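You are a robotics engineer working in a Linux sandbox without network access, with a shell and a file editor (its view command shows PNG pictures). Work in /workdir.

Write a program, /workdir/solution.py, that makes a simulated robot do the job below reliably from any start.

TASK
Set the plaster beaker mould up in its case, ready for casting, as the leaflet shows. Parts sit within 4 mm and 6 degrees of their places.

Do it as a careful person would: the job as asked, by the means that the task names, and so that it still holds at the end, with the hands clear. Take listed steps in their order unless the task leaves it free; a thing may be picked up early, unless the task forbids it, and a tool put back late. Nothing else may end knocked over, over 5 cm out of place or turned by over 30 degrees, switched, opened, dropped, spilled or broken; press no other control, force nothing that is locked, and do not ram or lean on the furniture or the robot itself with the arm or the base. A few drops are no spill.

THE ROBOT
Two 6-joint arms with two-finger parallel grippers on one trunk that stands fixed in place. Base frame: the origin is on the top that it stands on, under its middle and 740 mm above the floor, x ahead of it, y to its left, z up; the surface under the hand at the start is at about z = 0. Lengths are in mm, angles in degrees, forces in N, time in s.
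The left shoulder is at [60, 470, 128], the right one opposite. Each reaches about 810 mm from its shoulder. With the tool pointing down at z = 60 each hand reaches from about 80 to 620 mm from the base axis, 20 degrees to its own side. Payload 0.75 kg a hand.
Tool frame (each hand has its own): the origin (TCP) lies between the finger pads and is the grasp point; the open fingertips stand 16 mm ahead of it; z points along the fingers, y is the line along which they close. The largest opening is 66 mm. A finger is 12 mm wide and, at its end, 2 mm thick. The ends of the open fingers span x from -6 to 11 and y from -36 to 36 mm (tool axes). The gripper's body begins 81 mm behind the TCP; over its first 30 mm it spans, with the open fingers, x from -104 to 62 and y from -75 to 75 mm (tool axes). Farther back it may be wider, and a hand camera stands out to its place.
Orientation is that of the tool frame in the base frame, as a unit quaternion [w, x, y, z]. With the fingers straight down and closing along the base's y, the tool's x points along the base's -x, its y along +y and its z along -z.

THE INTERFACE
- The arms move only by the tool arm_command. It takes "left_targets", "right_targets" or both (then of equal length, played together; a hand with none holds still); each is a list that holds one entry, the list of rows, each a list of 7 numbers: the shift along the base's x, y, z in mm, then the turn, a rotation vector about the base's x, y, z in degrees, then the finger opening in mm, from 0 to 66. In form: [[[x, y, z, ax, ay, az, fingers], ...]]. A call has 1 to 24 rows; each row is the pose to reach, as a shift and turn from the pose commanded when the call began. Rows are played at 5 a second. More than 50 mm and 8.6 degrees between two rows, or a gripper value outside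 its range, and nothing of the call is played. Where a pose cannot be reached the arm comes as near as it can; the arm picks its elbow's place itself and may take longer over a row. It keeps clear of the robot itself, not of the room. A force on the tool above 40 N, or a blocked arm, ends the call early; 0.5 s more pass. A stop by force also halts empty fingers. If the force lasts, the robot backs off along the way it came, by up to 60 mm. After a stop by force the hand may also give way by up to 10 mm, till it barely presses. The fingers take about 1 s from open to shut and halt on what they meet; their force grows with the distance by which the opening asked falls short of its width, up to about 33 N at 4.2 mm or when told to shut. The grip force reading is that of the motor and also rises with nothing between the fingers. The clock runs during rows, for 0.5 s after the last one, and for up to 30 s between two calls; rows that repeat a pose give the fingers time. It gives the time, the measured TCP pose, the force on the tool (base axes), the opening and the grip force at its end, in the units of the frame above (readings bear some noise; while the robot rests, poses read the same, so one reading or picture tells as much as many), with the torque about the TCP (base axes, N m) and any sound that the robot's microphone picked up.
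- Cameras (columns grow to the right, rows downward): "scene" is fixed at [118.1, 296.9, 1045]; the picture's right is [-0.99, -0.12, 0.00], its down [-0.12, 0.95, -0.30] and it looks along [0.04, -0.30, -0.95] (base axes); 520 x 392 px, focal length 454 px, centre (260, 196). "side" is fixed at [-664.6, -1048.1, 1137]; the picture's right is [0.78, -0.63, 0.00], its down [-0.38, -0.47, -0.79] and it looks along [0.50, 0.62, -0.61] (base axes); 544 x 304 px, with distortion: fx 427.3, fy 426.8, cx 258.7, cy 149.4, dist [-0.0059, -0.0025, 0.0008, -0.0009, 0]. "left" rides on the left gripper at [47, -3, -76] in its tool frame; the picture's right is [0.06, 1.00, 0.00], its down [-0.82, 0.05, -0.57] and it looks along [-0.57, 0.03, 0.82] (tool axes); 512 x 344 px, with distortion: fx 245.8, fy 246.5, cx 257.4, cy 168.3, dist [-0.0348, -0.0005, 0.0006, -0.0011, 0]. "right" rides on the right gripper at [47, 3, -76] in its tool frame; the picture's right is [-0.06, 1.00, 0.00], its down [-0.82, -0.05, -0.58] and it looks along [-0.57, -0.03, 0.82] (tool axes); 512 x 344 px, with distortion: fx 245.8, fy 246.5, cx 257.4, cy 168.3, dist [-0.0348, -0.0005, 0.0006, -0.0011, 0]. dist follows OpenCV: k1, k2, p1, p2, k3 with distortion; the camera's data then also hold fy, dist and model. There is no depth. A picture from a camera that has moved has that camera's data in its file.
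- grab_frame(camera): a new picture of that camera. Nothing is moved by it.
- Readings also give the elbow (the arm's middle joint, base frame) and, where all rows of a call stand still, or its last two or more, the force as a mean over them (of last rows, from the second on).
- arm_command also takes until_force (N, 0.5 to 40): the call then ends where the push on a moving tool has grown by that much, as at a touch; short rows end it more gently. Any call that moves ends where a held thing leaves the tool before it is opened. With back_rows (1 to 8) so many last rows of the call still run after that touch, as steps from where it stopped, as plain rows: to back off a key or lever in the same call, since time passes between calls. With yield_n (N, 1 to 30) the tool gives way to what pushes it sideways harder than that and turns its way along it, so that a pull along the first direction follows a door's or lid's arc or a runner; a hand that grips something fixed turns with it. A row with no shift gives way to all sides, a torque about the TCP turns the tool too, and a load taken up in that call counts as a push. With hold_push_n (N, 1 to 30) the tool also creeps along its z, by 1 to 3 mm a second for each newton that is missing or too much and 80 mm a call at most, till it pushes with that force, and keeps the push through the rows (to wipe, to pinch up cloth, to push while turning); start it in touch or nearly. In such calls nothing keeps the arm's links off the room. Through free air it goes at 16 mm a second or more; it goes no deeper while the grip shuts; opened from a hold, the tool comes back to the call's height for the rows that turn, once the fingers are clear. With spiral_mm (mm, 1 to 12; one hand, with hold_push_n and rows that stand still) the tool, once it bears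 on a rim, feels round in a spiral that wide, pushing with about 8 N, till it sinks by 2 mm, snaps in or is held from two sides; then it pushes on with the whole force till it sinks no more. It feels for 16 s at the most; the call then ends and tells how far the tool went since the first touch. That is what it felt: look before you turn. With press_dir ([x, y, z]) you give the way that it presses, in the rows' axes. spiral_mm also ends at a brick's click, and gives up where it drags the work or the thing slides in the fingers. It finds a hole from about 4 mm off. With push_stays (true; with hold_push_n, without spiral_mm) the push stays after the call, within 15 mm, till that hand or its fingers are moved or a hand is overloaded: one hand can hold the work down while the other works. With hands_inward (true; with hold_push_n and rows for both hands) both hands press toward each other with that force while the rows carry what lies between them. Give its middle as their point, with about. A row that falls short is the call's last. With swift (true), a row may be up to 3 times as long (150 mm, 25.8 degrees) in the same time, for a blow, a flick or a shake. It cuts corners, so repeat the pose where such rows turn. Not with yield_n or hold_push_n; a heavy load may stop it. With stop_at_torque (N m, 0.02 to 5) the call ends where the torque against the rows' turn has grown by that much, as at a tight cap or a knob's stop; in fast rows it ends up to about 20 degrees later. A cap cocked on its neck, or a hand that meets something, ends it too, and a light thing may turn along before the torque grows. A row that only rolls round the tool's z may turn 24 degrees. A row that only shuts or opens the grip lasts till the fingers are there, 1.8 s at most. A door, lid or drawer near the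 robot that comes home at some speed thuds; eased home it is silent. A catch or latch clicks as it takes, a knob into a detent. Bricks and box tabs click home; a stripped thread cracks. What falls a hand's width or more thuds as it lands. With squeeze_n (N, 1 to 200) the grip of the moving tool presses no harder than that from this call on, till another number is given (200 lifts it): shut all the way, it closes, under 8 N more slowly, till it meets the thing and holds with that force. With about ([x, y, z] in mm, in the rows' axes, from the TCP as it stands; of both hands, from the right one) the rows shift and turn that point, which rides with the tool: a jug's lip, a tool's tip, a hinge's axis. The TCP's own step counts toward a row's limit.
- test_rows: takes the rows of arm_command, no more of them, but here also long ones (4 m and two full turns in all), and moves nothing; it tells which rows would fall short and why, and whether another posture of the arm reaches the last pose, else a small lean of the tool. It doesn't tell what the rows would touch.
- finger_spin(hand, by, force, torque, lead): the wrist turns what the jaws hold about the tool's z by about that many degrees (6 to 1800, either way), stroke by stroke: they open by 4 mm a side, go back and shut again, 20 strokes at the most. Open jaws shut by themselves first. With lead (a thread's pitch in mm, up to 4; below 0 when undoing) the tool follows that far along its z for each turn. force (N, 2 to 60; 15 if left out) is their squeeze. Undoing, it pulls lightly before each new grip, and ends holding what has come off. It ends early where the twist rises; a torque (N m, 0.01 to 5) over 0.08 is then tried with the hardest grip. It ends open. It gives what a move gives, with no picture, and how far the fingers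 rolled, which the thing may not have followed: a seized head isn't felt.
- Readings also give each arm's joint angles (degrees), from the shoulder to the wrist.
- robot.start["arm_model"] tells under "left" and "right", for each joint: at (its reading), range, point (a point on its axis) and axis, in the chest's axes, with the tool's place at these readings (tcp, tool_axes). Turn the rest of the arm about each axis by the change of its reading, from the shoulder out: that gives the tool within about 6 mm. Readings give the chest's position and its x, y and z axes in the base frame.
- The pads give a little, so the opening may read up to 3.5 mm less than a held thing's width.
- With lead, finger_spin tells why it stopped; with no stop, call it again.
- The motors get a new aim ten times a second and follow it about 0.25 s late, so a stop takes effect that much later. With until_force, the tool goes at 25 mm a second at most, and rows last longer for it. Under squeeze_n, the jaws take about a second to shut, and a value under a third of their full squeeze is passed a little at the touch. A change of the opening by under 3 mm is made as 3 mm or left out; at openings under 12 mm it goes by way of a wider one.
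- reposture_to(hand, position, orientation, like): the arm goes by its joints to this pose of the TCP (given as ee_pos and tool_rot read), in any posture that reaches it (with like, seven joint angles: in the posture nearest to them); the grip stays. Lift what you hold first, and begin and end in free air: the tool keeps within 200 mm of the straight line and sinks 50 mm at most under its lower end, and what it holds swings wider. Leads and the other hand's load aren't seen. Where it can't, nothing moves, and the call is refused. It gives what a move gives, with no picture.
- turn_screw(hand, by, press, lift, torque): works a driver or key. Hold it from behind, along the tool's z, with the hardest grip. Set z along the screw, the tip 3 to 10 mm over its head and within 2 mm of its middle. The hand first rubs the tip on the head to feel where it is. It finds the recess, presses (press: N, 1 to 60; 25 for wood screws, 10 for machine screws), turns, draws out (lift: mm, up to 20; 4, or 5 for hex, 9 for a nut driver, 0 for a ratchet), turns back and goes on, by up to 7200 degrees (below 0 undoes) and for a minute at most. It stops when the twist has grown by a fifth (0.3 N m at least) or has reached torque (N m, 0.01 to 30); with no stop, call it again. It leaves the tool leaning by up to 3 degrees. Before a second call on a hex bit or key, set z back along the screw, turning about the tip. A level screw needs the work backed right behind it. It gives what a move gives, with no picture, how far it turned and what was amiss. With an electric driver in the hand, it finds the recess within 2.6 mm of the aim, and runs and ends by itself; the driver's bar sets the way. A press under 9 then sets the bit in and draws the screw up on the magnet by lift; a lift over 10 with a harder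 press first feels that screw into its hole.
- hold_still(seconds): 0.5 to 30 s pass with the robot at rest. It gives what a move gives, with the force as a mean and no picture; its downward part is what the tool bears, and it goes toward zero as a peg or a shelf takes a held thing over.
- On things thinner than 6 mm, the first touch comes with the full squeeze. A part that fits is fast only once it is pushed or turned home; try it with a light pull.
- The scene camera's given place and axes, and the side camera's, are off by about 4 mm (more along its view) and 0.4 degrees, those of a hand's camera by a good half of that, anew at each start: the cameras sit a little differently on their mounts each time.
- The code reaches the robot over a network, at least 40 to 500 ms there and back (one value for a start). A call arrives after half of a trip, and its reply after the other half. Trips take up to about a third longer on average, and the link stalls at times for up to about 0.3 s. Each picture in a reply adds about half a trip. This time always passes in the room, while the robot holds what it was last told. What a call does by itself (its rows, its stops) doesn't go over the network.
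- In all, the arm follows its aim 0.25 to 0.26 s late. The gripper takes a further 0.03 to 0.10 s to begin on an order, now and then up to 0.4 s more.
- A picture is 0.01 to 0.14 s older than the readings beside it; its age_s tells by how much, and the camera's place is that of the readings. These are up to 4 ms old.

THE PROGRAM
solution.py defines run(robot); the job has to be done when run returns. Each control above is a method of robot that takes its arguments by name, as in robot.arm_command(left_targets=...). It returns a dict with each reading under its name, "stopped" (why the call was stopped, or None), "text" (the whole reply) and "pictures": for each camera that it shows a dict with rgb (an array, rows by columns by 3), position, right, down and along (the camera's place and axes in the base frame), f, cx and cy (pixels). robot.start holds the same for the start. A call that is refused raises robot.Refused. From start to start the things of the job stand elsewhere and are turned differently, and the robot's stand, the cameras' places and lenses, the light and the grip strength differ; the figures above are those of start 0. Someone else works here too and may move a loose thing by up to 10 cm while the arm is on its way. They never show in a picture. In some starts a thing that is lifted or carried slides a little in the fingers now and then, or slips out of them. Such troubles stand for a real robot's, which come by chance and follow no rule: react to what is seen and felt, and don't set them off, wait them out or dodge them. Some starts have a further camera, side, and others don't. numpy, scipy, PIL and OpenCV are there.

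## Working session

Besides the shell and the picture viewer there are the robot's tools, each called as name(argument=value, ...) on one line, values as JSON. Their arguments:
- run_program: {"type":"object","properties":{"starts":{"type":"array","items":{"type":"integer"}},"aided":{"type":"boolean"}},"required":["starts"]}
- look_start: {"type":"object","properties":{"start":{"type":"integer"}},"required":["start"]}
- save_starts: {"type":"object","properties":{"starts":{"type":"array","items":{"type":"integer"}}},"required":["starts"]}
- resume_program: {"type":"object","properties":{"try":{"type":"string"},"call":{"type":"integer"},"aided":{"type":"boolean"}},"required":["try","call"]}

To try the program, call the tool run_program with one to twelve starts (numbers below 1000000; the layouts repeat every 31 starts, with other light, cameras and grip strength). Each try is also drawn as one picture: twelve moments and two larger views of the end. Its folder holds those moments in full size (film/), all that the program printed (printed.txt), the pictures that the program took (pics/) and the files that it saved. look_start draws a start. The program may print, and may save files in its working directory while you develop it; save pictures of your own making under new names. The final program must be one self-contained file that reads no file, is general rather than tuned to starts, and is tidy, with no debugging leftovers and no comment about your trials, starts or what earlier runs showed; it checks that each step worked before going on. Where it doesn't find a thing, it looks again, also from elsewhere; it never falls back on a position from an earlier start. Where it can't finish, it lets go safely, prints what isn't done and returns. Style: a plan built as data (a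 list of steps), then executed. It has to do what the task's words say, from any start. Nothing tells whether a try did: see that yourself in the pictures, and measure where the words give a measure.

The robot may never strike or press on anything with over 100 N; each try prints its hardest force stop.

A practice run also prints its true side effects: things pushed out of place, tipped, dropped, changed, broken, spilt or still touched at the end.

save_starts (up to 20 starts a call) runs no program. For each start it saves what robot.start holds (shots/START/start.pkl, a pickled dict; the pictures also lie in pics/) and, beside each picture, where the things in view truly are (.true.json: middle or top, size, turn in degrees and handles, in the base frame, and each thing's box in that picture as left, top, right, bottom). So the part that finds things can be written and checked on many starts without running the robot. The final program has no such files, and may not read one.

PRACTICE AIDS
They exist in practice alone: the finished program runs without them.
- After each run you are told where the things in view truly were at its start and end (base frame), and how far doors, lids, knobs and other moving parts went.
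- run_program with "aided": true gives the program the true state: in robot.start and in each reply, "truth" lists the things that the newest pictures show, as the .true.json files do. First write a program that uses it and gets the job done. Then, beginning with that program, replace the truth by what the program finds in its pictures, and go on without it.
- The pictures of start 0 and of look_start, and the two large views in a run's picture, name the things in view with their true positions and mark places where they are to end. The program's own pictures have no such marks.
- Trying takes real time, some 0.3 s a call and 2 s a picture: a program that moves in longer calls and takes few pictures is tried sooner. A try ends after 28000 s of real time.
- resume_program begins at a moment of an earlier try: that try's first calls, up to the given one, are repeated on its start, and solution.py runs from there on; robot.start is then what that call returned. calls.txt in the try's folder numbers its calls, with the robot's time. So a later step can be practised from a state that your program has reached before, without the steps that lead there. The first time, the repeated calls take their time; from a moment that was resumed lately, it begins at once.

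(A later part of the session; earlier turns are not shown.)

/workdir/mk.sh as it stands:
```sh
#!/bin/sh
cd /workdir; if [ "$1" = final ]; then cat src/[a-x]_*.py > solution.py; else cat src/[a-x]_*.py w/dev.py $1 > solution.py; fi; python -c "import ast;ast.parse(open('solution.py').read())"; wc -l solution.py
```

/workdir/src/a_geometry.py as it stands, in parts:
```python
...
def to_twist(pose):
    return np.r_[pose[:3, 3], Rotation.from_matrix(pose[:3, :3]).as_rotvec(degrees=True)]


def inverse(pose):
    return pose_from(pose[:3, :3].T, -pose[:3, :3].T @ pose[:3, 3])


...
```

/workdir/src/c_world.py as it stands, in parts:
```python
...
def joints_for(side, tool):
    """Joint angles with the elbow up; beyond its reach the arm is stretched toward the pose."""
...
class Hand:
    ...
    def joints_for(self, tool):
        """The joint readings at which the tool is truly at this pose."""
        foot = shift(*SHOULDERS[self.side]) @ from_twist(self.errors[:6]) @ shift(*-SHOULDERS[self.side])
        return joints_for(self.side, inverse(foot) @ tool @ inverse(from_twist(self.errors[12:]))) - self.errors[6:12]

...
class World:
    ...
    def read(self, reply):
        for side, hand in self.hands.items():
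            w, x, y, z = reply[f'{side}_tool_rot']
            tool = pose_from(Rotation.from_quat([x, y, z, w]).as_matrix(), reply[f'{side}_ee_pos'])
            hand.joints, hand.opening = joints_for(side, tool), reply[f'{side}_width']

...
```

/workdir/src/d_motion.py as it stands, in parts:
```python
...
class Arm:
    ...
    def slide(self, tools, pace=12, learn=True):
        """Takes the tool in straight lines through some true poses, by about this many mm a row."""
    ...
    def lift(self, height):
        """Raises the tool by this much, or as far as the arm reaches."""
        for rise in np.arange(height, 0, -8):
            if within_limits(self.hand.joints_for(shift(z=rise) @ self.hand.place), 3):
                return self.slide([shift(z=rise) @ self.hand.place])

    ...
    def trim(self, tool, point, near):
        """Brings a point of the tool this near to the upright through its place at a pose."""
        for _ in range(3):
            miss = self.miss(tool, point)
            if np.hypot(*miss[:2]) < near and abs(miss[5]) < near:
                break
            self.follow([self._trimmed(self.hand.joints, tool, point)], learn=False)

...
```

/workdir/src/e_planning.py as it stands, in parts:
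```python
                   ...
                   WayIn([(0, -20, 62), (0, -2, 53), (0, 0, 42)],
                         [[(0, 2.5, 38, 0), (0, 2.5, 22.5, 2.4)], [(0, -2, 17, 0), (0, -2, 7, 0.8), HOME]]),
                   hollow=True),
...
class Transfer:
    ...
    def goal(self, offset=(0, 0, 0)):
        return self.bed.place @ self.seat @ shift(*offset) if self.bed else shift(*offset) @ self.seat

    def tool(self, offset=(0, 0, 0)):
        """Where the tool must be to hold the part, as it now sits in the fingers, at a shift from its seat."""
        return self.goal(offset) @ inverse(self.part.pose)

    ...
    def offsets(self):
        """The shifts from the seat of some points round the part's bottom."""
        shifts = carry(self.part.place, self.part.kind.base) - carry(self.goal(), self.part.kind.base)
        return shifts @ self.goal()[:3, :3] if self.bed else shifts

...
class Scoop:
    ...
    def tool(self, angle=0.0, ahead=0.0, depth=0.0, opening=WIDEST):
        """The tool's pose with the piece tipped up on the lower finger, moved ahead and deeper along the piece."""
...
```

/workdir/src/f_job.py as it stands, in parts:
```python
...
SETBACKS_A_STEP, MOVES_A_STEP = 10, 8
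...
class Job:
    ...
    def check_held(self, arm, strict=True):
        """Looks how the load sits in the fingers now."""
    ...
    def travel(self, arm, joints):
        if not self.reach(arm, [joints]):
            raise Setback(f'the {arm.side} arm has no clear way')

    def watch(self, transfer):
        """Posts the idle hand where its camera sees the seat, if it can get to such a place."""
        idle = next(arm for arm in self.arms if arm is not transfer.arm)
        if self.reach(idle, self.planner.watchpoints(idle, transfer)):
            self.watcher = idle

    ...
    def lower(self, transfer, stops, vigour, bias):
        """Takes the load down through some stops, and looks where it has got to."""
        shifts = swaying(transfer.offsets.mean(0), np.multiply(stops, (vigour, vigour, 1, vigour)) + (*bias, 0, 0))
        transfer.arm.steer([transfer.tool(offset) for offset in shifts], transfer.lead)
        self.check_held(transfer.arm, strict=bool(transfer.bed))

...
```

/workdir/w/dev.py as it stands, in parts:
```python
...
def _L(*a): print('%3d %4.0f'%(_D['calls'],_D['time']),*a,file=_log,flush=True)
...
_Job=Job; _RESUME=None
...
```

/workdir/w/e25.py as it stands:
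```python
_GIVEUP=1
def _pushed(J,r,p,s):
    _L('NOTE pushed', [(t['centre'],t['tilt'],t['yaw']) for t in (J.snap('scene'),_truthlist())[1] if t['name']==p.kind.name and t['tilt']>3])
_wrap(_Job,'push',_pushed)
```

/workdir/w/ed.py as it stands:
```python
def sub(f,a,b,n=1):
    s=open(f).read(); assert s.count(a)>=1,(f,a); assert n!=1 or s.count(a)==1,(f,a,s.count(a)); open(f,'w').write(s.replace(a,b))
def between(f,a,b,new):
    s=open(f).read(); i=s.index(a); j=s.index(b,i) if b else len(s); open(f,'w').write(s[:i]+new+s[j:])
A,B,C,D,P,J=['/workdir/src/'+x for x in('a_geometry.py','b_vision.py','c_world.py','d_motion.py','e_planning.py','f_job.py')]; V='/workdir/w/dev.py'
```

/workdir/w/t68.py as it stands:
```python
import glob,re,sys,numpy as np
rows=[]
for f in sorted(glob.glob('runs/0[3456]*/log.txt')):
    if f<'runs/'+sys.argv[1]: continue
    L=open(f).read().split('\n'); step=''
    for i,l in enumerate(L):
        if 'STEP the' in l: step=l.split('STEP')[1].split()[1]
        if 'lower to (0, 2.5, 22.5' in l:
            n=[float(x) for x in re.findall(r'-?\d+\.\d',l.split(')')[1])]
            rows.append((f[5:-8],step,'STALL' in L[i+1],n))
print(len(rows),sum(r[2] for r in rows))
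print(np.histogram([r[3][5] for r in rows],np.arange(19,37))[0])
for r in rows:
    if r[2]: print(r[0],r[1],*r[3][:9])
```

```bash
cd /workdir && for r in 052_start119 047_start89 045_start79; do echo $r; grep "STEP\|STALL\| transfer" runs/$r/log.txt | grep -B2 -m1 STALL | cut -c1-120; ls runs/$r | grep snap | tr '\n' ' ' | sed 's/snap//g; s/.pkl//g'; echo; done
cat > w/e26.py <<'E'
_RESUME='/workdir/runs/052_start119/snap000.pkl'
_V=[(2.5,2.4,0),(1.5,1.4,0),(1.0,1.0,0),(1.0,2.0,0),(1.5,1.4,-1),(1.5,1.4,1),(2.5,2.4,-1),(2.5,2.4,1),(1.0,2.0,-1),(1.0,2.0,1)]
def _pl(J,t):
    arm,part,approach=t.arm,t.part,t.way_in.approach
    if not t.bed: return _pl0(J,t)
    J.travel(arm, arm.hand.joints_for(t.tool(approach[0]))); J.watch(t); J.check_held(arm)
    for y,s,b in _V:
        arm.slide([t.tool(o) for o in approach[1:]]); J.check_held(arm); arm.trim(t.tool(approach[-1]),t.lead,0.8)
        J.lower(t,[(0,y,38,0),(0,y,22.5,s)],1,np.array([b,0]))
        _L('NOTE try',y,s,b,t.offsets.mean(0),'max %.1f'%t.offsets[:,2].max(),to_twist(inverse(t.goal())@part.place)[3:],'STALL'*(t.offsets[:,2].max()>28))
        arm.lift(approach[-2][2] + 4 - t.offsets[:, 2].min())
    raise RuntimeError('lost part')
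_pl0=_Job.place; _Job.place=_pl; SETBACKS_A_STEP=2
E
```

```text
052_start119
100  252 STEP the right side piece into the case
107  272  transfer 0.1s left side piece 5 at [ 554.2  177.7   45.4] tilt 16 to case
138  344   STALL side piece 1 [ 0.6 -2.2 11.7]
005 029 066 106 186 235 274 315 350 386 425 
047_start89
446 1422 STEP the far side piece into the case
499 1617  transfer 0.1s right side piece 7 at [ 80.1  91.1  45.4] tilt 8 to case
522 1677   STALL side piece 1 [  0.7   2.9  28.1]
004 027 046 060 091 1027 1072 1077 1088 1127 126 159 194 232 247 260 301 321 335 350 363 378 391 429 449 498 570 589 603 639 685 695 707 718 748 762 779 793 810 824 841 855 872 886 903 917 953 994 
045_start79
228  686 STEP the right side piece into the case
243  766  transfer 0.0s left side piece 7 at [ 301.5  176.9   45.4] tilt 16 to case
268  825   STALL side piece 1 [  1.1   0.1  24.8]
005 032 066 086 104 155 170 183 202 230 309 346 363 414 422 475 517 553 586 625 
```

```bash
cd /workdir && sed -i "s#runs/.*pkl#runs/047_start89/snap498.pkl#" w/e26.py && sed -i 's/^_V=.*/_V=[(1.5,1.4,0),(1.0,1.0,0),(1.0,2.0,0),(1.5,1.4,-1),(1.0,2.0,-1),(2.5,2.4,0),(1.5,1.4,1),(1.0,2.0,1),(2.5,2.4,-1),(2.5,2.4,1)]/' w/e26.py && ./mk.sh w/e26.py
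```

```text
2408 solution.py
```

resume_program(try="047_start89", call=498, aided=true)

```text
start 89: the program ran to its end; ended at 1685 s after 29 calls; force stops 0; side effects: mould side1 is still touched; picture: runs/053_start89/film.png
truly, at the start (base frame, mm): foot piece middle [331.0, 159.0, 13.0], turned -99.0 degrees; side piece middle [303.0, 229.0, 46.0], turned 179.0 degrees; side piece middle [84.0, 222.0, 46.0], turned -83.0 degrees; side piece middle [230.0, 350.0, 46.0], turned 31.0 degrees; side piece middle [522.0, 397.0, 46.0], turned 13.0 degrees; collar half middle [120.0, -324.0, 12.0], turned -112.0 degrees; collar half middle [110.0, -108.0, 12.0], turned 59.0 degrees; mould band middle [398.0, -208.0, 16.0], turned 58.0 degrees; filling cup middle [497.0, 199.0, 25.0], turned 79.0 degrees; mould case middle [322.0, 4.0, 31.0], turned -97.0 degrees
truly, at the end (base frame, mm): foot piece middle [322.0, 5.0, 33.0], turned 32.0 degrees; side piece middle [140.0, -37.0, 33.0], turned -5.0 degrees; side piece middle [355.0, 1.0, 94.0], turned 83.0 degrees; side piece middle [286.0, 9.0, 74.0], turned -97.0 degrees; side piece middle [317.0, -31.0, 74.0], turned -7.0 degrees; collar half middle [120.0, -324.0, 12.0], turned -112.0 degrees; collar half middle [111.0, -110.0, 12.0], turned 58.0 degrees; mould band middle [398.0, -208.0, 16.0], turned 58.0 degrees; filling cup middle [497.0, 199.0, 25.0], turned 79.0 degrees; mould case middle [322.0, 4.0, 31.0], turned -97.0 degrees; leaflet middle [661.0, -17.0, 133.0], turned -95.0 degrees
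CRASH x(),to_twist(inverse(t.goal())@part.place)[3:],'STALL'*(t.offsets[:,2].max()>28))
                                                                                                                     ~~~~~~~^^~~~~~~~~~~~~~~~~~~~~~~~~
TypeError: can't multiply sequence by non-int of type 'numpy.bool'
```

```bash
cd /workdir && r=$(ls -d runs/* | tail -1); grep "NOTE\|SETBACK\|CRASH\| transfer" $r/log.txt | cut -c1-150; sed -i "s#runs/.*pkl#runs/052_start119/snap106.pkl#" w/e26.py; ./mk.sh w/e26.py
```

```text
  4 1620  transfer 0.1s right side piece 7 at [ 80.1  91.1  45.4] tilt 8 to case
 29 1684 CRASH ime(); r=f(s,*a,**k); _D['dt']=time.process_time()-t0
    _L('NOTE try',y,s,b,t.offsets.mean(0),'max %.1f'%t.offsets[:,2].max(),to_twist(inverse(t.goal())@part.place)[3:],'STALL'*(t.offsets[:,2].max()>28)
2408 solution.py
```

resume_program(try="052_start119", call=106, aided=true)

```text
start 119: the program ran to its end; ended at 341 s after 33 calls; force stops 0; side effects: mould side2 is still touched; picture: runs/054_start119/film.png
truly, at the start (base frame, mm): foot piece middle [537.0, 332.0, 13.0], turned 161.0 degrees; side piece middle [151.0, 105.0, 46.0], turned 34.0 degrees; side piece middle [198.0, 347.0, 46.0], turned 37.0 degrees; side piece middle [552.0, 181.0, 46.0], turned 0.0 degrees; side piece middle [463.0, 54.0, 46.0], turned -90.0 degrees; collar half middle [130.0, -151.0, 12.0], turned 46.0 degrees; collar half middle [176.0, -301.0, 12.0], turned -65.0 degrees; mould band middle [370.0, -300.0, 16.0], turned -51.0 degrees; filling cup middle [241.0, -130.0, 25.0], turned 154.0 degrees; mould case middle [327.0, 15.0, 31.0], turned -97.0 degrees; leaflet middle [632.0, -99.0, 133.0], turned -100.0 degrees
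truly, at the end (base frame, mm): foot piece middle [328.0, 15.0, 33.0], turned 63.0 degrees; side piece middle [291.0, 20.0, 74.0], turned -97.0 degrees; side piece middle [198.0, 347.0, 46.0], turned 37.0 degrees; side piece middle [323.0, -19.0, 96.0], turned -7.0 degrees; side piece middle [463.0, 54.0, 46.0], turned -90.0 degrees; collar half middle [130.0, -151.0, 12.0], turned 46.0 degrees; collar half middle [176.0, -301.0, 12.0], turned -65.0 degrees; mould band middle [370.0, -300.0, 16.0], turned -51.0 degrees; filling cup middle [241.0, -130.0, 25.0], turned 154.0 degrees; mould case middle [327.0, 15.0, 31.0], turned -97.0 degrees; leaflet middle [632.0, -99.0, 133.0], turned -100.0 degrees
CRASH x(),to_twist(inverse(t.goal())@part.place)[3:],'STALL'*(t.offsets[:,2].max()>28))
                                                                                                                     ~~~~~~~^^~~~~~~~~~~~~~~~~~~~~~~~~
TypeError: can't multiply sequence by non-int of type 'numpy.bool'
```

```bash
cd /workdir && r=$(ls -d runs/* | tail -1); grep "NOTE\|SETBACK\|CRASH\| transfer" $r/log.txt | cut -c1-150
```

```text
  4  275  transfer 0.1s left side piece 5 at [ 554.2  177.7   45.4] tilt 16 to case
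 33  340 CRASH ime(); r=f(s,*a,**k); _D['dt']=time.process_time()-t0
    _L('NOTE try',y,s,b,t.offsets.mean(0),'max %.1f'%t.offsets[:,2].max(),to_twist(inverse(t.goal())@part.place)[3:],'STALL'*(t.offsets[:,2].max()>28)
```

```bash
cd /workdir && sed -i "s/'STALL'\*(/'STALL'*int(/" w/e26.py && ./mk.sh w/e26.py
```

```text
2408 solution.py
```

resume_program(try="052_start119", call=106, aided=true)

```text
start 119: the program ran to its end; ended at 758 s after 241 calls; force stops 0; side effects: mould side2 is still touched; picture: runs/055_start119/film.png
truly, at the start (base frame, mm): foot piece middle [537.0, 332.0, 13.0], turned 161.0 degrees; side piece middle [151.0, 105.0, 46.0], turned 34.0 degrees; side piece middle [198.0, 347.0, 46.0], turned 37.0 degrees; side piece middle [552.0, 181.0, 46.0], turned 0.0 degrees; side piece middle [463.0, 54.0, 46.0], turned -90.0 degrees; collar half middle [130.0, -151.0, 12.0], turned 46.0 degrees; collar half middle [176.0, -301.0, 12.0], turned -65.0 degrees; mould band middle [370.0, -300.0, 16.0], turned -51.0 degrees; filling cup middle [241.0, -130.0, 25.0], turned 154.0 degrees; mould case middle [327.0, 15.0, 31.0], turned -97.0 degrees; leaflet middle [632.0, -99.0, 133.0], turned -100.0 degrees
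truly, at the end (base frame, mm): foot piece middle [328.0, 15.0, 33.0], turned 63.0 degrees; side piece middle [291.0, 21.0, 74.0], turned -97.0 degrees; side piece middle [198.0, 347.0, 46.0], turned 37.0 degrees; side piece middle [324.0, -17.0, 129.0], turned -6.0 degrees; side piece middle [463.0, 54.0, 46.0], turned -90.0 degrees; collar half middle [130.0, -151.0, 12.0], turned 46.0 degrees; collar half middle [176.0, -301.0, 12.0], turned -65.0 degrees; mould band middle [370.0, -300.0, 16.0], turned -51.0 degrees; filling cup middle [241.0, -130.0, 25.0], turned 154.0 degrees; mould case middle [327.0, 15.0, 31.0], turned -97.0 degrees; leaflet middle [632.0, -99.0, 133.0], turned -100.0 degrees
CRASH lost part
```

```bash
cd /workdir && r=$(ls -d runs/* | tail -1); grep "NOTE\|SETBACK\|CRASH\| transfer" $r/log.txt | cut -c1-150; sed -i "s#runs/.*pkl#runs/047_start89/snap498.pkl#" w/e26.py; ./mk.sh w/e26.py
```

```text
  4  275  transfer 0.1s left side piece 5 at [ 554.2  177.7   45.4] tilt 16 to case
 30  336 NOTE try 1.5 1.4 0 [  0.8   0.4  23.9] max 24.6 [-0.3 -0.6  0.1] 
 41  356 NOTE try 1.0 1.0 0 [  0.6   0.3  23.1] max 23.2 [-0.3  0.0  0.0] 
 49  370 NOTE try 1.0 2.0 0 [ 0.8 -0.5 24.8] max 25.5 [-0.8 -0.6  0.0] 
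 57  385 NOTE try 1.5 1.4 -1 [-0.1  0.4 24.1] max 24.3 [-0.2 -0.2  0.0] 
 66  402 NOTE try 1.0 2.0 -1 [ 0.3 -0.2 25.0] max 25.7 [-0.2 -0.7 -0.4] 
 77  421 NOTE try 2.5 2.4 0 [  1.5   0.5  27.5] max 30.2 [-1.5 -2.5 -0.2] STALL
 86  437 NOTE try 1.5 1.4 1 [  0.6   0.2  28.9] max 29.4 [-0.8 -0.4  0.1] STALL
 94  452 NOTE try 1.0 2.0 1 [ 0.7 -0.0 29.6] max 29.8 [-0.5 -0.2 -0.2] STALL
102  467 NOTE try 2.5 2.4 -1 [  0.3   0.5  26.9] max 29.3 [-0.7 -2.4 -0.0] STALL
103  470 SETBACK the left arm cannot reach that far
131  544  transfer 0.1s right side piece 5 at [110.3  -0.2  45.4] tilt 0 to case
156  603 NOTE try 1.5 1.4 0 [ 0.2 -0.6 19.9] max 20.3 [-0.7 -0.2  0.1] 
166  621 NOTE try 1.0 1.0 0 [-0.4  0.4 21.2] max 21.5 [-0.6 -0.1  0.4] 
176  639 NOTE try 1.0 2.0 0 [  0.7   1.5  24.8] max 25.3 [-0.4 -0.5  0.2] 
185  655 NOTE try 1.5 1.4 -1 [-0.3  0.5 24.5] max 25.1 [-0.2 -0.6  0.2] 
194  672 NOTE try 1.0 2.0 -1 [-1.0 -0.1 24.1] max 24.1 [ 0.2 -0.0  0.2] 
203  688 NOTE try 2.5 2.4 0 [  1.6   2.3  23.0] max 24.5 [ 0.2 -1.7  0.0] 
212  705 NOTE try 1.5 1.4 1 [  1.0   1.5  21.3] max 21.4 [ 0.3  0.0 -0.1] 
222  723 NOTE try 1.0 2.0 1 [  0.4   0.3  21.0] max 21.8 [-0.3  0.8 -0.0] 
230  738 NOTE try 2.5 2.4 -1 [-0.7  1.7 22.4] max 22.6 [ 0.2  0.3 -0.1] 
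240  755 NOTE try 2.5 2.4 1 [  0.5   2.7  23.6] max 23.8 [ 0.5  0.1  0.1] 
241  758 CRASH lost part
2408 solution.py
```

resume_program(try="047_start89", call=498, aided=true)

```text
start 89: the program ran to its end; ended at 1875 s after 117 calls; force stops 0; side effects: mould side1 is still touched; picture: runs/056_start89/film.png
truly, at the start (base frame, mm): foot piece middle [331.0, 159.0, 13.0], turned -99.0 degrees; side piece middle [303.0, 229.0, 46.0], turned 179.0 degrees; side piece middle [84.0, 222.0, 46.0], turned -83.0 degrees; side piece middle [230.0, 350.0, 46.0], turned 31.0 degrees; side piece middle [522.0, 397.0, 46.0], turned 13.0 degrees; collar half middle [120.0, -324.0, 12.0], turned -112.0 degrees; collar half middle [110.0, -108.0, 12.0], turned 59.0 degrees; mould band middle [398.0, -208.0, 16.0], turned 58.0 degrees; filling cup middle [497.0, 199.0, 25.0], turned 79.0 degrees; mould case middle [322.0, 4.0, 31.0], turned -97.0 degrees
truly, at the end (base frame, mm): foot piece middle [322.0, 5.0, 33.0], turned 32.0 degrees; side piece middle [140.0, -37.0, 33.0], turned -5.0 degrees; side piece middle [354.0, 3.0, 139.0], turned 83.0 degrees; side piece middle [286.0, 9.0, 74.0], turned -97.0 degrees; side piece middle [317.0, -31.0, 74.0], turned -7.0 degrees; collar half middle [120.0, -324.0, 12.0], turned -112.0 degrees; collar half middle [111.0, -110.0, 12.0], turned 58.0 degrees; mould band middle [398.0, -208.0, 16.0], turned 58.0 degrees; filling cup middle [497.0, 199.0, 25.0], turned 79.0 degrees; mould case middle [322.0, 4.0, 31.0], turned -97.0 degrees; leaflet middle [661.0, -17.0, 133.0], turned -95.0 degrees
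CRASH lost part
```

```bash
cd /workdir && r=$(ls -d runs/* | tail -1); grep "NOTE\|SETBACK\|CRASH\| transfer" $r/log.txt | cut -c1-150
```

```text
  4 1620  transfer 0.1s right side piece 7 at [ 80.1  91.1  45.4] tilt 8 to case
 30 1686 NOTE try 1.5 1.4 0 [  0.2   2.3  19.2] max 19.6 [-0.0 -0.4  0.0] 
 39 1706 NOTE try 1.0 1.0 0 [  0.6   2.0  24.7] max 25.2 [-0.1 -0.6  0.1] 
 50 1729 NOTE try 1.0 2.0 0 [  1.4   1.4  28.9] max 30.1 [-0.3 -1.3 -0.2] STALL
 58 1747 NOTE try 1.5 1.4 -1 [  0.7   0.9  23.8] max 25.0 [-0.6 -1.2 -0.1] 
 66 1764 NOTE try 1.0 2.0 -1 [  0.3   0.2  25.2] max 26.0 [-0.2 -0.9 -0.1] 
 75 1783 NOTE try 2.5 2.4 0 [  0.4   0.8  26.6] max 27.5 [-0.4 -0.8  0.0] 
 86 1806 NOTE try 1.5 1.4 1 [  0.3   1.0  27.5] max 27.7 [-0.2 -0.1  0.0] 
 97 1829 NOTE try 1.0 2.0 1 [  0.3   0.2  25.2] max 25.5 [-0.2 -0.3 -0.2] 
105 1847 NOTE try 2.5 2.4 -1 [  0.1   2.7  23.5] max 23.7 [ 0.2 -0.4  0.1] 
116 1870 NOTE try 2.5 2.4 1 [  2.1   2.3  30.7] max 31.3 [-0.2 -0.7 -0.1] STALL
117 1874 CRASH lost part
```

```bash
cd /workdir && python - <<'E'
exec(open('w/ed.py').read())
sub(P,"[(0, 2.5, 38, 0), (0, 2.5, 22.5, 2.4)]","[(0, 1.5, 38, 0), (0, 1.5, 22.5, 1.5)]")
sub('w/t68.py',"(0, 2.5, 22.5","(0, 1.5, 22.5")
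E
./mk.sh w/e25.py
```

```text
2399 solution.py
```

run_program(starts=[120,121,122,123,124,125,126,127,128,129,130,131], aided=true)

```text
start 120: the program ran to its end; ended at 955 s after 388 calls; force stops 0; side effects: none; picture: runs/057_start120/film.png
truly, at the start (base frame, mm): foot piece middle [331.0, 159.0, 13.0], turned -99.0 degrees; side piece middle [304.0, 229.0, 46.0], turned 179.0 degrees; side piece middle [84.0, 222.0, 46.0], turned -83.0 degrees; side piece middle [230.0, 350.0, 46.0], turned 31.0 degrees; side piece middle [522.0, 397.0, 46.0], turned 13.0 degrees; collar half middle [119.0, -324.0, 12.0], turned -112.0 degrees; collar half middle [110.0, -108.0, 12.0], turned 59.0 degrees; mould band middle [398.0, -209.0, 16.0], turned 58.0 degrees; filling cup middle [497.0, 199.0, 25.0], turned 79.0 degrees; mould case middle [322.0, 4.0, 31.0], turned -97.0 degrees; leaflet middle [661.0, -17.0, 133.0], turned -95.0 degrees
truly, at the end (base frame, mm): foot piece middle [322.0, 4.0, 33.0], turned 163.0 degrees; side piece middle [286.0, 8.0, 74.0], turned -96.0 degrees; side piece middle [357.0, -1.0, 74.0], turned 83.0 degrees; side piece middle [327.0, 39.0, 74.0], turned 174.0 degrees; side piece middle [318.0, -32.0, 74.0], turned -7.0 degrees; collar half middle [346.0, 1.0, 125.0], turned 83.0 degrees; collar half middle [298.0, 7.0, 125.0], turned -96.0 degrees; mould band middle [322.0, 4.0, 110.0], turned 84.0 degrees; filling cup middle [322.0, 5.0, 148.0], turned -169.0 degrees

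start 121: the program ran to its end; ended at 1214 s after 473 calls; force stops 0; side effects: none; picture: runs/057_start121/film.png
truly, at the start (base frame, mm): foot piece middle [183.0, 210.0, 13.0], turned -101.0 degrees; side piece middle [530.0, 234.0, 46.0], turned -179.0 degrees; side piece middle [289.0, 208.0, 46.0], turned 6.0 degrees; side piece middle [42.0, 262.0, 46.0], turned -39.0 degrees; side piece middle [382.0, 207.0, 46.0], turned 85.0 degrees; collar half middle [108.0, -78.0, 12.0], turned -84.0 degrees; collar half middle [108.0, -243.0, 12.0], turned -147.0 degrees; mould band middle [308.0, -263.0, 16.0], turned 21.0 degrees; filling cup middle [403.0, -48.0, 25.0], turned -160.0 degrees; mould case middle [261.0, 2.0, 31.0], turned -96.0 degrees; leaflet middle [575.0, -66.0, 133.0], turned -96.0 degrees
truly, at the end (base frame, mm): foot piece middle [261.0, 1.0, 33.0], turned 163.0 degrees; side piece middle [296.0, -2.0, 74.0], turned 84.0 degrees; side piece middle [225.0, 5.0, 74.0], turned -96.0 degrees; side piece middle [265.0, 36.0, 74.0], turned 174.0 degrees; side piece middle [257.0, -33.0, 74.0], turned -6.0 degrees; collar half middle [285.0, -1.0, 125.0], turned 84.0 degrees; collar half middle [237.0, 4.0, 125.0], turned -96.0 degrees; mould band middle [261.0, 2.0, 110.0], turned 84.0 degrees; filling cup middle [260.0, 2.0, 148.0], turned 165.0 degrees

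start 122: the program ran to its end; ended at 954 s after 396 calls; force stops 0; side effects: none; picture: runs/057_start122/film.png
truly, at the start (base frame, mm): foot piece middle [230.0, 234.0, 13.0], turned -172.0 degrees; side piece middle [77.0, 237.0, 46.0], turned 122.0 degrees; side piece middle [276.0, 446.0, 46.0], turned -32.0 degrees; side piece middle [332.0, 285.0, 46.0], turned 6.0 degrees; side piece middle [390.0, 422.0, 46.0], turned -116.0 degrees; collar half middle [266.0, -135.0, 12.0], turned 39.0 degrees; collar half middle [233.0, -380.0, 12.0], turned 108.0 degrees; mould band middle [500.0, -260.0, 16.0], turned -132.0 degrees; filling cup middle [475.0, 61.0, 25.0], turned -77.0 degrees; mould case middle [321.0, 41.0, 31.0], turned -92.0 degrees; leaflet middle [644.0, 93.0, 133.0], turned -96.0 degrees
truly, at the end (base frame, mm): foot piece middle [320.0, 41.0, 33.0], turned 101.0 degrees; side piece middle [321.0, 77.0, 74.0], turned 178.0 degrees; side piece middle [285.0, 41.0, 74.0], turned -92.0 degrees; side piece middle [319.0, 5.0, 74.0], turned -2.0 degrees; side piece middle [355.0, 39.0, 74.0], turned 88.0 degrees; collar half middle [344.0, 41.0, 125.0], turned 88.0 degrees; collar half middle [297.0, 42.0, 125.0], turned -92.0 degrees; mould band middle [321.0, 41.0, 110.0], turned -92.0 degrees; filling cup middle [320.0, 40.0, 148.0], turned -170.0 degrees

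start 123: the program ran to its end; ended at 1196 s after 449 calls; force stops 0; side effects: none; picture: runs/057_start123/film.png
truly, at the start (base frame, mm): foot piece middle [239.0, 248.0, 13.0], turned -21.0 degrees; side piece middle [131.0, 307.0, 46.0], turned 109.0 degrees; side piece middle [301.0, 361.0, 46.0], turned -162.0 degrees; side piece middle [327.0, 225.0, 46.0], turned -81.0 degrees; side piece middle [482.0, 91.0, 46.0], turned -41.0 degrees; collar half middle [58.0, -145.0, 12.0], turned -67.0 degrees; collar half middle [314.0, -272.0, 12.0], turned -89.0 degrees; mould band middle [452.0, -197.0, 16.0], turned -140.0 degrees; filling cup middle [100.0, -9.0, 25.0], turned 103.0 degrees; mould case middle [330.0, 64.0, 31.0], turned -88.0 degrees; leaflet middle [666.0, 71.0, 133.0], turned -91.0 degrees
truly, at the end (base frame, mm): foot piece middle [329.0, 63.0, 33.0], turned -110.0 degrees; side piece middle [365.0, 65.0, 74.0], turned 92.0 degrees; side piece middle [330.0, 28.0, 74.0], turned 2.0 degrees; side piece middle [294.0, 62.0, 74.0], turned -88.0 degrees; side piece middle [329.0, 98.0, 74.0], turned -178.0 degrees; collar half middle [305.0, 63.0, 125.0], turned -87.0 degrees; collar half middle [353.0, 64.0, 125.0], turned 92.0 degrees; mould band middle [329.0, 64.0, 110.0], turned -88.0 degrees; filling cup middle [329.0, 65.0, 148.0], turned 16.0 degrees

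start 124: the program ran to its end; ended at 991 s after 394 calls; force stops 0; side effects: none; picture: runs/057_start124/film.png
truly, at the start (base frame, mm): foot piece middle [48.0, -136.0, 13.0], turned -174.0 degrees; side piece middle [272.0, 303.0, 46.0], turned -177.0 degrees; side piece middle [363.0, 199.0, 46.0], turned 104.0 degrees; side piece middle [415.0, -14.0, 46.0], turned -23.0 degrees; side piece middle [171.0, 167.0, 46.0], turned -2.0 degrees; collar half middle [227.0, -223.0, 12.0], turned -97.0 degrees; collar half middle [12.0, -233.0, 12.0], turned 98.0 degrees; mould band middle [370.0, -265.0, 16.0], turned 171.0 degrees; filling cup middle [396.0, -147.0, 25.0], turned -105.0 degrees; mould case middle [252.0, 0.0, 31.0], turned -101.0 degrees; leaflet middle [592.0, 5.0, 133.0], turned -101.0 degrees
truly, at the end (base frame, mm): foot piece middle [252.0, 0.0, 33.0], turned 86.0 degrees; side piece middle [287.0, -8.0, 74.0], turned 79.0 degrees; side piece middle [245.0, -35.0, 74.0], turned -11.0 degrees; side piece middle [260.0, 34.0, 74.0], turned 169.0 degrees; side piece middle [217.0, 7.0, 74.0], turned -101.0 degrees; collar half middle [229.0, 5.0, 125.0], turned -101.0 degrees; collar half middle [276.0, -5.0, 125.0], turned 79.0 degrees; mould band middle [253.0, 1.0, 110.0], turned 79.0 degrees; filling cup middle [252.0, -1.0, 148.0], turned 154.0 degrees

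start 125: the program ran to its end; ended at 890 s after 311 calls; force stops 0; side effects: none; picture: runs/057_start125/film.png
truly, at the start (base frame, mm): foot piece middle [135.0, 80.0, 13.0], turned 80.0 degrees; side piece middle [224.0, 163.0, 46.0], turned 1.0 degrees; side piece middle [198.0, 322.0, 46.0], turned 80.0 degrees; side piece middle [428.0, 34.0, 46.0], turned 99.0 degrees; side piece middle [395.0, 185.0, 46.0], turned -57.0 degrees; collar half middle [68.0, -176.0, 12.0], turned 41.0 degrees; collar half middle [237.0, -300.0, 12.0], turned 171.0 degrees; mould band middle [452.0, -291.0, 16.0], turned -176.0 degrees; filling cup middle [451.0, -149.0, 25.0], turned -10.0 degrees; mould case middle [289.0, -46.0, 31.0], turned -80.0 degrees; leaflet middle [631.0, -38.0, 133.0], turned -78.0 degrees
truly, at the end (base frame, mm): foot piece middle [288.0, -46.0, 33.0], turned 3.0 degrees; side piece middle [155.0, 9.0, 43.0], turned 100.0 degrees; side piece middle [294.0, -81.0, 74.0], turned 10.0 degrees; side piece middle [324.0, -40.0, 74.0], turned 100.0 degrees; side piece middle [253.0, -52.0, 74.0], turned -80.0 degrees; collar half middle [68.0, -176.0, 12.0], turned 41.0 degrees; collar half middle [237.0, -300.0, 12.0], turned 171.0 degrees; mould band middle [452.0, -291.0, 16.0], turned -176.0 degrees; filling cup middle [451.0, -149.0, 25.0], turned -10.0 degrees; mould case middle [289.0, -46.0, 31.0], turned -80.0 degrees
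NOT done: the left side piece into the case
NOT done: the near collar half onto the keys
NOT done: the far collar half onto the keys
NOT done: the band onto the shoulders
NOT done: the filling cup into the collar

start 126: the program ran to its end; ended at 947 s after 365 calls; force stops 0; side effects: none; picture: runs/057_start126/film.png
truly, at the start (base frame, mm): foot piece middle [292.0, 260.0, 13.0], turned 106.0 degrees; side piece middle [443.0, -63.0, 46.0], turned -112.0 degrees; side piece middle [167.0, 156.0, 46.0], turned 30.0 degrees; side piece middle [-5.0, 146.0, 46.0], turned 127.0 degrees; side piece middle [315.0, 121.0, 46.0], turned -4.0 degrees; collar half middle [92.0, -129.0, 12.0], turned -3.0 degrees; collar half middle [212.0, -343.0, 12.0], turned 28.0 degrees; mould band middle [347.0, -358.0, 16.0], turned -89.0 degrees; filling cup middle [368.0, -195.0, 25.0], turned 85.0 degrees; mould case middle [283.0, -17.0, 31.0], turned -96.0 degrees; leaflet middle [615.0, -12.0, 133.0], turned -93.0 degrees
truly, at the end (base frame, mm): foot piece middle [283.0, -17.0, 33.0], turned 9.0 degrees; side piece middle [278.0, -53.0, 74.0], turned -6.0 degrees; side piece middle [318.0, -21.0, 74.0], turned 84.0 degrees; side piece middle [247.0, -14.0, 74.0], turned -96.0 degrees; side piece middle [286.0, 18.0, 74.0], turned 174.0 degrees; collar half middle [259.0, -15.0, 125.0], turned -95.0 degrees; collar half middle [307.0, -20.0, 125.0], turned 83.0 degrees; mould band middle [283.0, -17.0, 110.0], turned -96.0 degrees; filling cup middle [283.0, -17.0, 148.0], turned -102.0 degrees

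start 127: the program ran to its end; ended at 1162 s after 469 calls; force stops 0; side effects: none; picture: runs/057_start127/film.png
truly, at the start (base frame, mm): foot piece middle [76.0, 72.0, 13.0], turned -80.0 degrees; side piece middle [187.0, 266.0, 46.0], turned -80.0 degrees; side piece middle [245.0, 160.0, 46.0], turned -113.0 degrees; side piece middle [397.0, -24.0, 46.0], turned 80.0 degrees; side piece middle [377.0, 244.0, 46.0], turned -110.0 degrees; collar half middle [-20.0, -221.0, 12.0], turned -70.0 degrees; collar half middle [73.0, -321.0, 12.0], turned 26.0 degrees; mould band middle [257.0, -424.0, 16.0], turned -110.0 degrees; filling cup middle [371.0, -234.0, 25.0], turned 38.0 degrees; leaflet middle [561.0, -151.0, 133.0], turned -103.0 degrees; mould case middle [232.0, -101.0, 31.0], turned -104.0 degrees
truly, at the end (base frame, mm): foot piece middle [232.0, -102.0, 33.0], turned 176.0 degrees; side piece middle [266.0, -111.0, 74.0], turned 76.0 degrees; side piece middle [241.0, -68.0, 74.0], turned 165.0 degrees; side piece middle [197.0, -93.0, 74.0], turned -104.0 degrees; side piece middle [222.0, -136.0, 74.0], turned -15.0 degrees; collar half middle [208.0, -96.0, 125.0], turned -104.0 degrees; collar half middle [255.0, -108.0, 125.0], turned 76.0 degrees; mould band middle [232.0, -101.0, 110.0], turned -105.0 degrees; filling cup middle [232.0, -102.0, 148.0], turned -37.0 degrees

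start 128: the program ran to its end; ended at 1069 s after 427 calls; force stops 0; side effects: none; picture: runs/057_start128/film.png
truly, at the start (base frame, mm): foot piece middle [240.0, 115.0, 13.0], turned -9.0 degrees; side piece middle [181.0, 291.0, 46.0], turned 52.0 degrees; side piece middle [101.0, 144.0, 46.0], turned 153.0 degrees; side piece middle [349.0, 188.0, 46.0], turned 47.0 degrees; side piece middle [446.0, 190.0, 46.0], turned 99.0 degrees; collar half middle [316.0, -277.0, 12.0], turned 177.0 degrees; collar half middle [42.0, -261.0, 12.0], turned -17.0 degrees; mould band middle [350.0, -410.0, 16.0], turned -32.0 degrees; filling cup middle [440.0, -3.0, 25.0], turned 64.0 degrees; mould case middle [255.0, -82.0, 31.0], turned -98.0 degrees; leaflet middle [591.0, -93.0, 133.0], turned -96.0 degrees
truly, at the end (base frame, mm): foot piece middle [255.0, -83.0, 33.0], turned 74.0 degrees; side piece middle [220.0, -77.0, 74.0], turned -98.0 degrees; side piece middle [250.0, -117.0, 74.0], turned -8.0 degrees; side piece middle [290.0, -87.0, 74.0], turned 82.0 degrees; side piece middle [260.0, -48.0, 74.0], turned 172.0 degrees; collar half middle [230.0, -79.0, 125.0], turned -98.0 degrees; collar half middle [278.0, -86.0, 125.0], turned 82.0 degrees; mould band middle [255.0, -81.0, 110.0], turned -98.0 degrees; filling cup middle [254.0, -82.0, 148.0], turned -6.0 degrees

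start 129: the program ran to its end; ended at 925 s after 369 calls; force stops 0; side effects: none; picture: runs/057_start129/film.png
truly, at the start (base frame, mm): foot piece middle [147.0, 182.0, 13.0], turned 106.0 degrees; side piece middle [418.0, 170.0, 46.0], turned 68.0 degrees; side piece middle [225.0, 291.0, 46.0], turned -144.0 degrees; side piece middle [305.0, 253.0, 46.0], turned -103.0 degrees; side piece middle [539.0, 309.0, 46.0], turned -76.0 degrees; collar half middle [248.0, -150.0, 12.0], turned -117.0 degrees; collar half middle [139.0, -284.0, 12.0], turned -136.0 degrees; mould band middle [371.0, -244.0, 16.0], turned 171.0 degrees; filling cup middle [456.0, -69.0, 25.0], turned -14.0 degrees; mould case middle [309.0, 16.0, 31.0], turned -101.0 degrees; leaflet middle [642.0, -25.0, 133.0], turned -100.0 degrees
truly, at the end (base frame, mm): foot piece middle [308.0, 16.0, 33.0], turned 7.0 degrees; side piece middle [315.0, 50.0, 74.0], turned 169.0 degrees; side piece middle [343.0, 9.0, 74.0], turned 78.0 degrees; side piece middle [273.0, 23.0, 74.0], turned -101.0 degrees; side piece middle [300.0, -19.0, 74.0], turned -11.0 degrees; collar half middle [284.0, 20.0, 125.0], turned -101.0 degrees; collar half middle [331.0, 11.0, 125.0], turned 79.0 degrees; mould band middle [308.0, 16.0, 110.0], turned 79.0 degrees; filling cup middle [308.0, 17.0, 148.0], turned -54.0 degrees

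start 130: the program ran to its end; ended at 1243 s after 469 calls; force stops 0; side effects: none; picture: runs/057_start130/film.png
truly, at the start (base frame, mm): foot piece middle [132.0, -36.0, 13.0], turned 116.0 degrees; side piece middle [239.0, 140.0, 46.0], turned -15.0 degrees; side piece middle [374.0, 164.0, 46.0], turned -53.0 degrees; side piece middle [350.0, 51.0, 46.0], turned 135.0 degrees; side piece middle [366.0, 308.0, 46.0], turned -40.0 degrees; collar half middle [90.0, -139.0, 12.0], turned -68.0 degrees; collar half middle [51.0, -253.0, 12.0], turned -148.0 degrees; mould band middle [299.0, -363.0, 16.0], turned 74.0 degrees; filling cup middle [456.0, -318.0, 25.0], turned 122.0 degrees; mould case middle [300.0, -107.0, 31.0], turned -98.0 degrees; leaflet middle [535.0, -49.0, 133.0], turned -104.0 degrees
truly, at the end (base frame, mm): foot piece middle [300.0, -107.0, 33.0], turned 20.0 degrees; side piece middle [294.0, -142.0, 74.0], turned -8.0 degrees; side piece middle [335.0, -113.0, 74.0], turned 82.0 degrees; side piece middle [305.0, -72.0, 74.0], turned 172.0 degrees; side piece middle [264.0, -102.0, 74.0], turned -98.0 degrees; collar half middle [324.0, -111.0, 125.0], turned 82.0 degrees; collar half middle [276.0, -105.0, 125.0], turned -98.0 degrees; mould band middle [300.0, -107.0, 110.0], turned 82.0 degrees; filling cup middle [300.0, -107.0, 148.0], turned 26.0 degrees

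start 131: the program ran to its end; ended at 990 s after 403 calls; force stops 0; side effects: none; picture: runs/057_start131/film.png
truly, at the start (base frame, mm): foot piece middle [420.0, 98.0, 13.0], turned 117.0 degrees; side piece middle [146.0, 161.0, 46.0], turned 155.0 degrees; side piece middle [266.0, 174.0, 46.0], turned -81.0 degrees; side piece middle [427.0, 196.0, 46.0], turned 5.0 degrees; side piece middle [443.0, 301.0, 46.0], turned 134.0 degrees; collar half middle [105.0, -148.0, 12.0], turned -27.0 degrees; collar half middle [265.0, -460.0, 12.0], turned -71.0 degrees; mould band middle [385.0, -272.0, 16.0], turned 22.0 degrees; filling cup middle [457.0, -12.0, 25.0], turned -114.0 degrees; mould case middle [305.0, -59.0, 31.0], turned -87.0 degrees; leaflet middle [644.0, -122.0, 133.0], turned -84.0 degrees
truly, at the end (base frame, mm): foot piece middle [306.0, -59.0, 33.0], turned -60.0 degrees; side piece middle [306.0, -94.0, 74.0], turned 2.0 degrees; side piece middle [341.0, -58.0, 74.0], turned 93.0 degrees; side piece middle [269.0, -60.0, 74.0], turned -87.0 degrees; side piece middle [305.0, -24.0, 74.0], turned -177.0 degrees; collar half middle [281.0, -60.0, 125.0], turned -87.0 degrees; collar half middle [329.0, -57.0, 125.0], turned 92.0 degrees; mould band middle [306.0, -59.0, 110.0], turned 93.0 degrees; filling cup middle [306.0, -58.0, 148.0], turned -173.0 degrees
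```

```bash
cd /workdir && python w/t68.py 057; for r in runs/057*; do grep "STALL\|NOTE\|SETBACK\|CRASH" $r/log.txt | cut -c1-130 | sed "s/^/${r:14} /" | tail -12; done
```

```text
57 8
[ 6 13 10  7  7  1  2  0  0  1  2  4  1  0  1  0  0]
057_start121 near 0.0 0.0 -2.2 0.1 25.4 30.5 -1.3 5.3 0.5
057_start121 right 0.0 0.0 0.6 -0.3 24.0 29.4 -1.2 -5.7 0.1
057_start121 right -1.0 0.4 1.1 1.9 29.5 31.5 -0.7 -2.1 -0.6
057_start121 right -1.2 0.5 1.6 2.6 28.5 30.8 -0.8 -2.3 -0.4
057_start121 right -1.4 0.5 4.3 4.2 27.9 33.1 0.4 -5.9 -0.9
057_start122 right 0.0 0.0 1.8 0.5 25.2 30.2 -0.4 -5.4 0.1
057_start122 right -1.0 0.2 1.0 0.8 28.2 29.6 -0.2 -1.4 -0.4
057_start122 right -1.0 0.2 1.7 2.5 28.4 30.5 -0.6 -2.2 -0.3
121  99  278   STALL side piece 1 [-2.2  0.1 25.4]
121 151  403   STALL side piece 1 [ 0.6 -0.3 24.0]
121 162  425   STALL side piece 1.3 [  1.1   1.9  29.5]
121 170  442   STALL side piece 1.7 [  1.6   2.6  28.5]
121 182  464   STALL side piece 2.2 [  4.3   4.2  27.9]
121 183  468 SETBACK the left arm cannot reach that far
122 134  340   STALL side piece 1 [  1.8   0.5  25.2]
122 143  358   STALL side piece 1.3 [  1.0   0.8  28.2]
122 153  377   STALL side piece 1.7 [  1.7   2.5  28.4]
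123 222  578   STALL side piece 1 [ 1.0 -1.5  2.9]
123 290  742 SETBACK stopped in row 8 (right hand): the held thing left the tool; the commanded pose is now the measured one
123 304  790 NOTE closely 44s coll 4 [ 296 -298] True [] TRUE [([314.0, -272.0, 12.0], 0, -93.0)]
124 224  586   STALL side piece 1 [ 1.5 -1.6  3.3]
125 307  848 SETBACK the right arm has no clear way
125 307  848 SETBACK the right arm has no clear way
125 307  848 SETBACK the right arm has no clear way
125 307  848 SETBACK the right arm has no clear way
125 307  848 SETBACK the right arm has no clear way
125 307  848 SETBACK the right arm has no clear way
125 307  848 SETBACK the right arm has no clear way
125 307  848 SETBACK the right arm has no clear way
125 307  848 SETBACK the right arm has no clear way
125 307  848 SETBACK the right arm has no clear way
125 307  848 SETBACK the right arm has no clear way
125 307  848 SETBACK the right arm has no clear way
127 334  852 NOTE turning 0s right 47.5 0 [  74.6 -320.3   12.0] slants 15 15 [  80.0 -216.2    0.0]
128 121  307 SETBACK stopped in row 11 (left hand): the held thing left the tool; the commanded pose is now the measured one
128 136  353 NOTE closely 42s side 4 [ 107  128] True [] TRUE [([108.0, 122.0, 46.0], 0, 128.0)]
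128 356  915   STALL band 1 [-0.5  0.7 25.6]
128 366  934   STALL band 1.3 [ 2.5 -0.0 45.9]
130  36  117 SETBACK the foot piece is not where it was
130  49  168 NOTE closely 15s foot 4 [169 -79] True [] TRUE [([167.0, -82.0, 13.0], 0, 119.0)]
130 386 1006 SETBACK stopped in row 7 (right hand): the held thing left the tool; the commanded pose is now the measured one
130 401 1055 NOTE closely 21s band 4 [ 359 -337] True [] TRUE [([300.0, -361.0, 16.0], 0, 74.0)]
```

```bash
cd /workdir && ls && wc -l src/*.py && grep -n "NOTE\|SETBACK\|STALL\|CRASH\|END" runs/057_start125/log.txt | tail -40
```

```text
mk.sh
pics
runs
shots
solution.py
src
start0
w
   330 src/a_geometry.py
   387 src/b_vision.py
   481 src/c_world.py
   158 src/d_motion.py
   545 src/e_planning.py
   367 src/f_job.py
  2268 total
118:158  412 SETBACK stopped in row 7 (right hand): the held thing left the tool; the commanded pose is now the measured one
129:174  460 NOTE closely 42s side 4 [ 61 -57] True [] TRUE [([62.0, -59.0, 22.0], 92, 138.0)]
229:291  792 NOTE scoop right 90 45 -8 180 [ 60.8 -57.5  21.2]
240:306  842 SETBACK the right arm has no clear way
243:307  848 SETBACK the right arm has no clear way
245:307  848 SETBACK the right arm has no clear way
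247:307  848 SETBACK the right arm has no clear way
249:307  848 SETBACK the right arm has no clear way
251:307  848 SETBACK the right arm has no clear way
253:307  848 SETBACK the right arm has no clear way
255:307  848 SETBACK the right arm has no clear way
257:307  848 SETBACK the right arm has no clear way
259:307  848 SETBACK the right arm has no clear way
260:307  848 SETBACK the right arm has no clear way
261:307  848 SETBACK the right arm has no clear way
262:307  848 SETBACK the right arm has no clear way
263:307  848 SETBACK the right arm has no clear way
264:307  848 SETBACK the right arm has no clear way
265:307  848 SETBACK the right arm has no clear way
266:307  848 SETBACK the right arm has no clear way
267:307  848 SETBACK the right arm has no clear way
268:307  848 SETBACK the right arm has no clear way
269:307  848 SETBACK the right arm has no clear way
274:311  890 END
```

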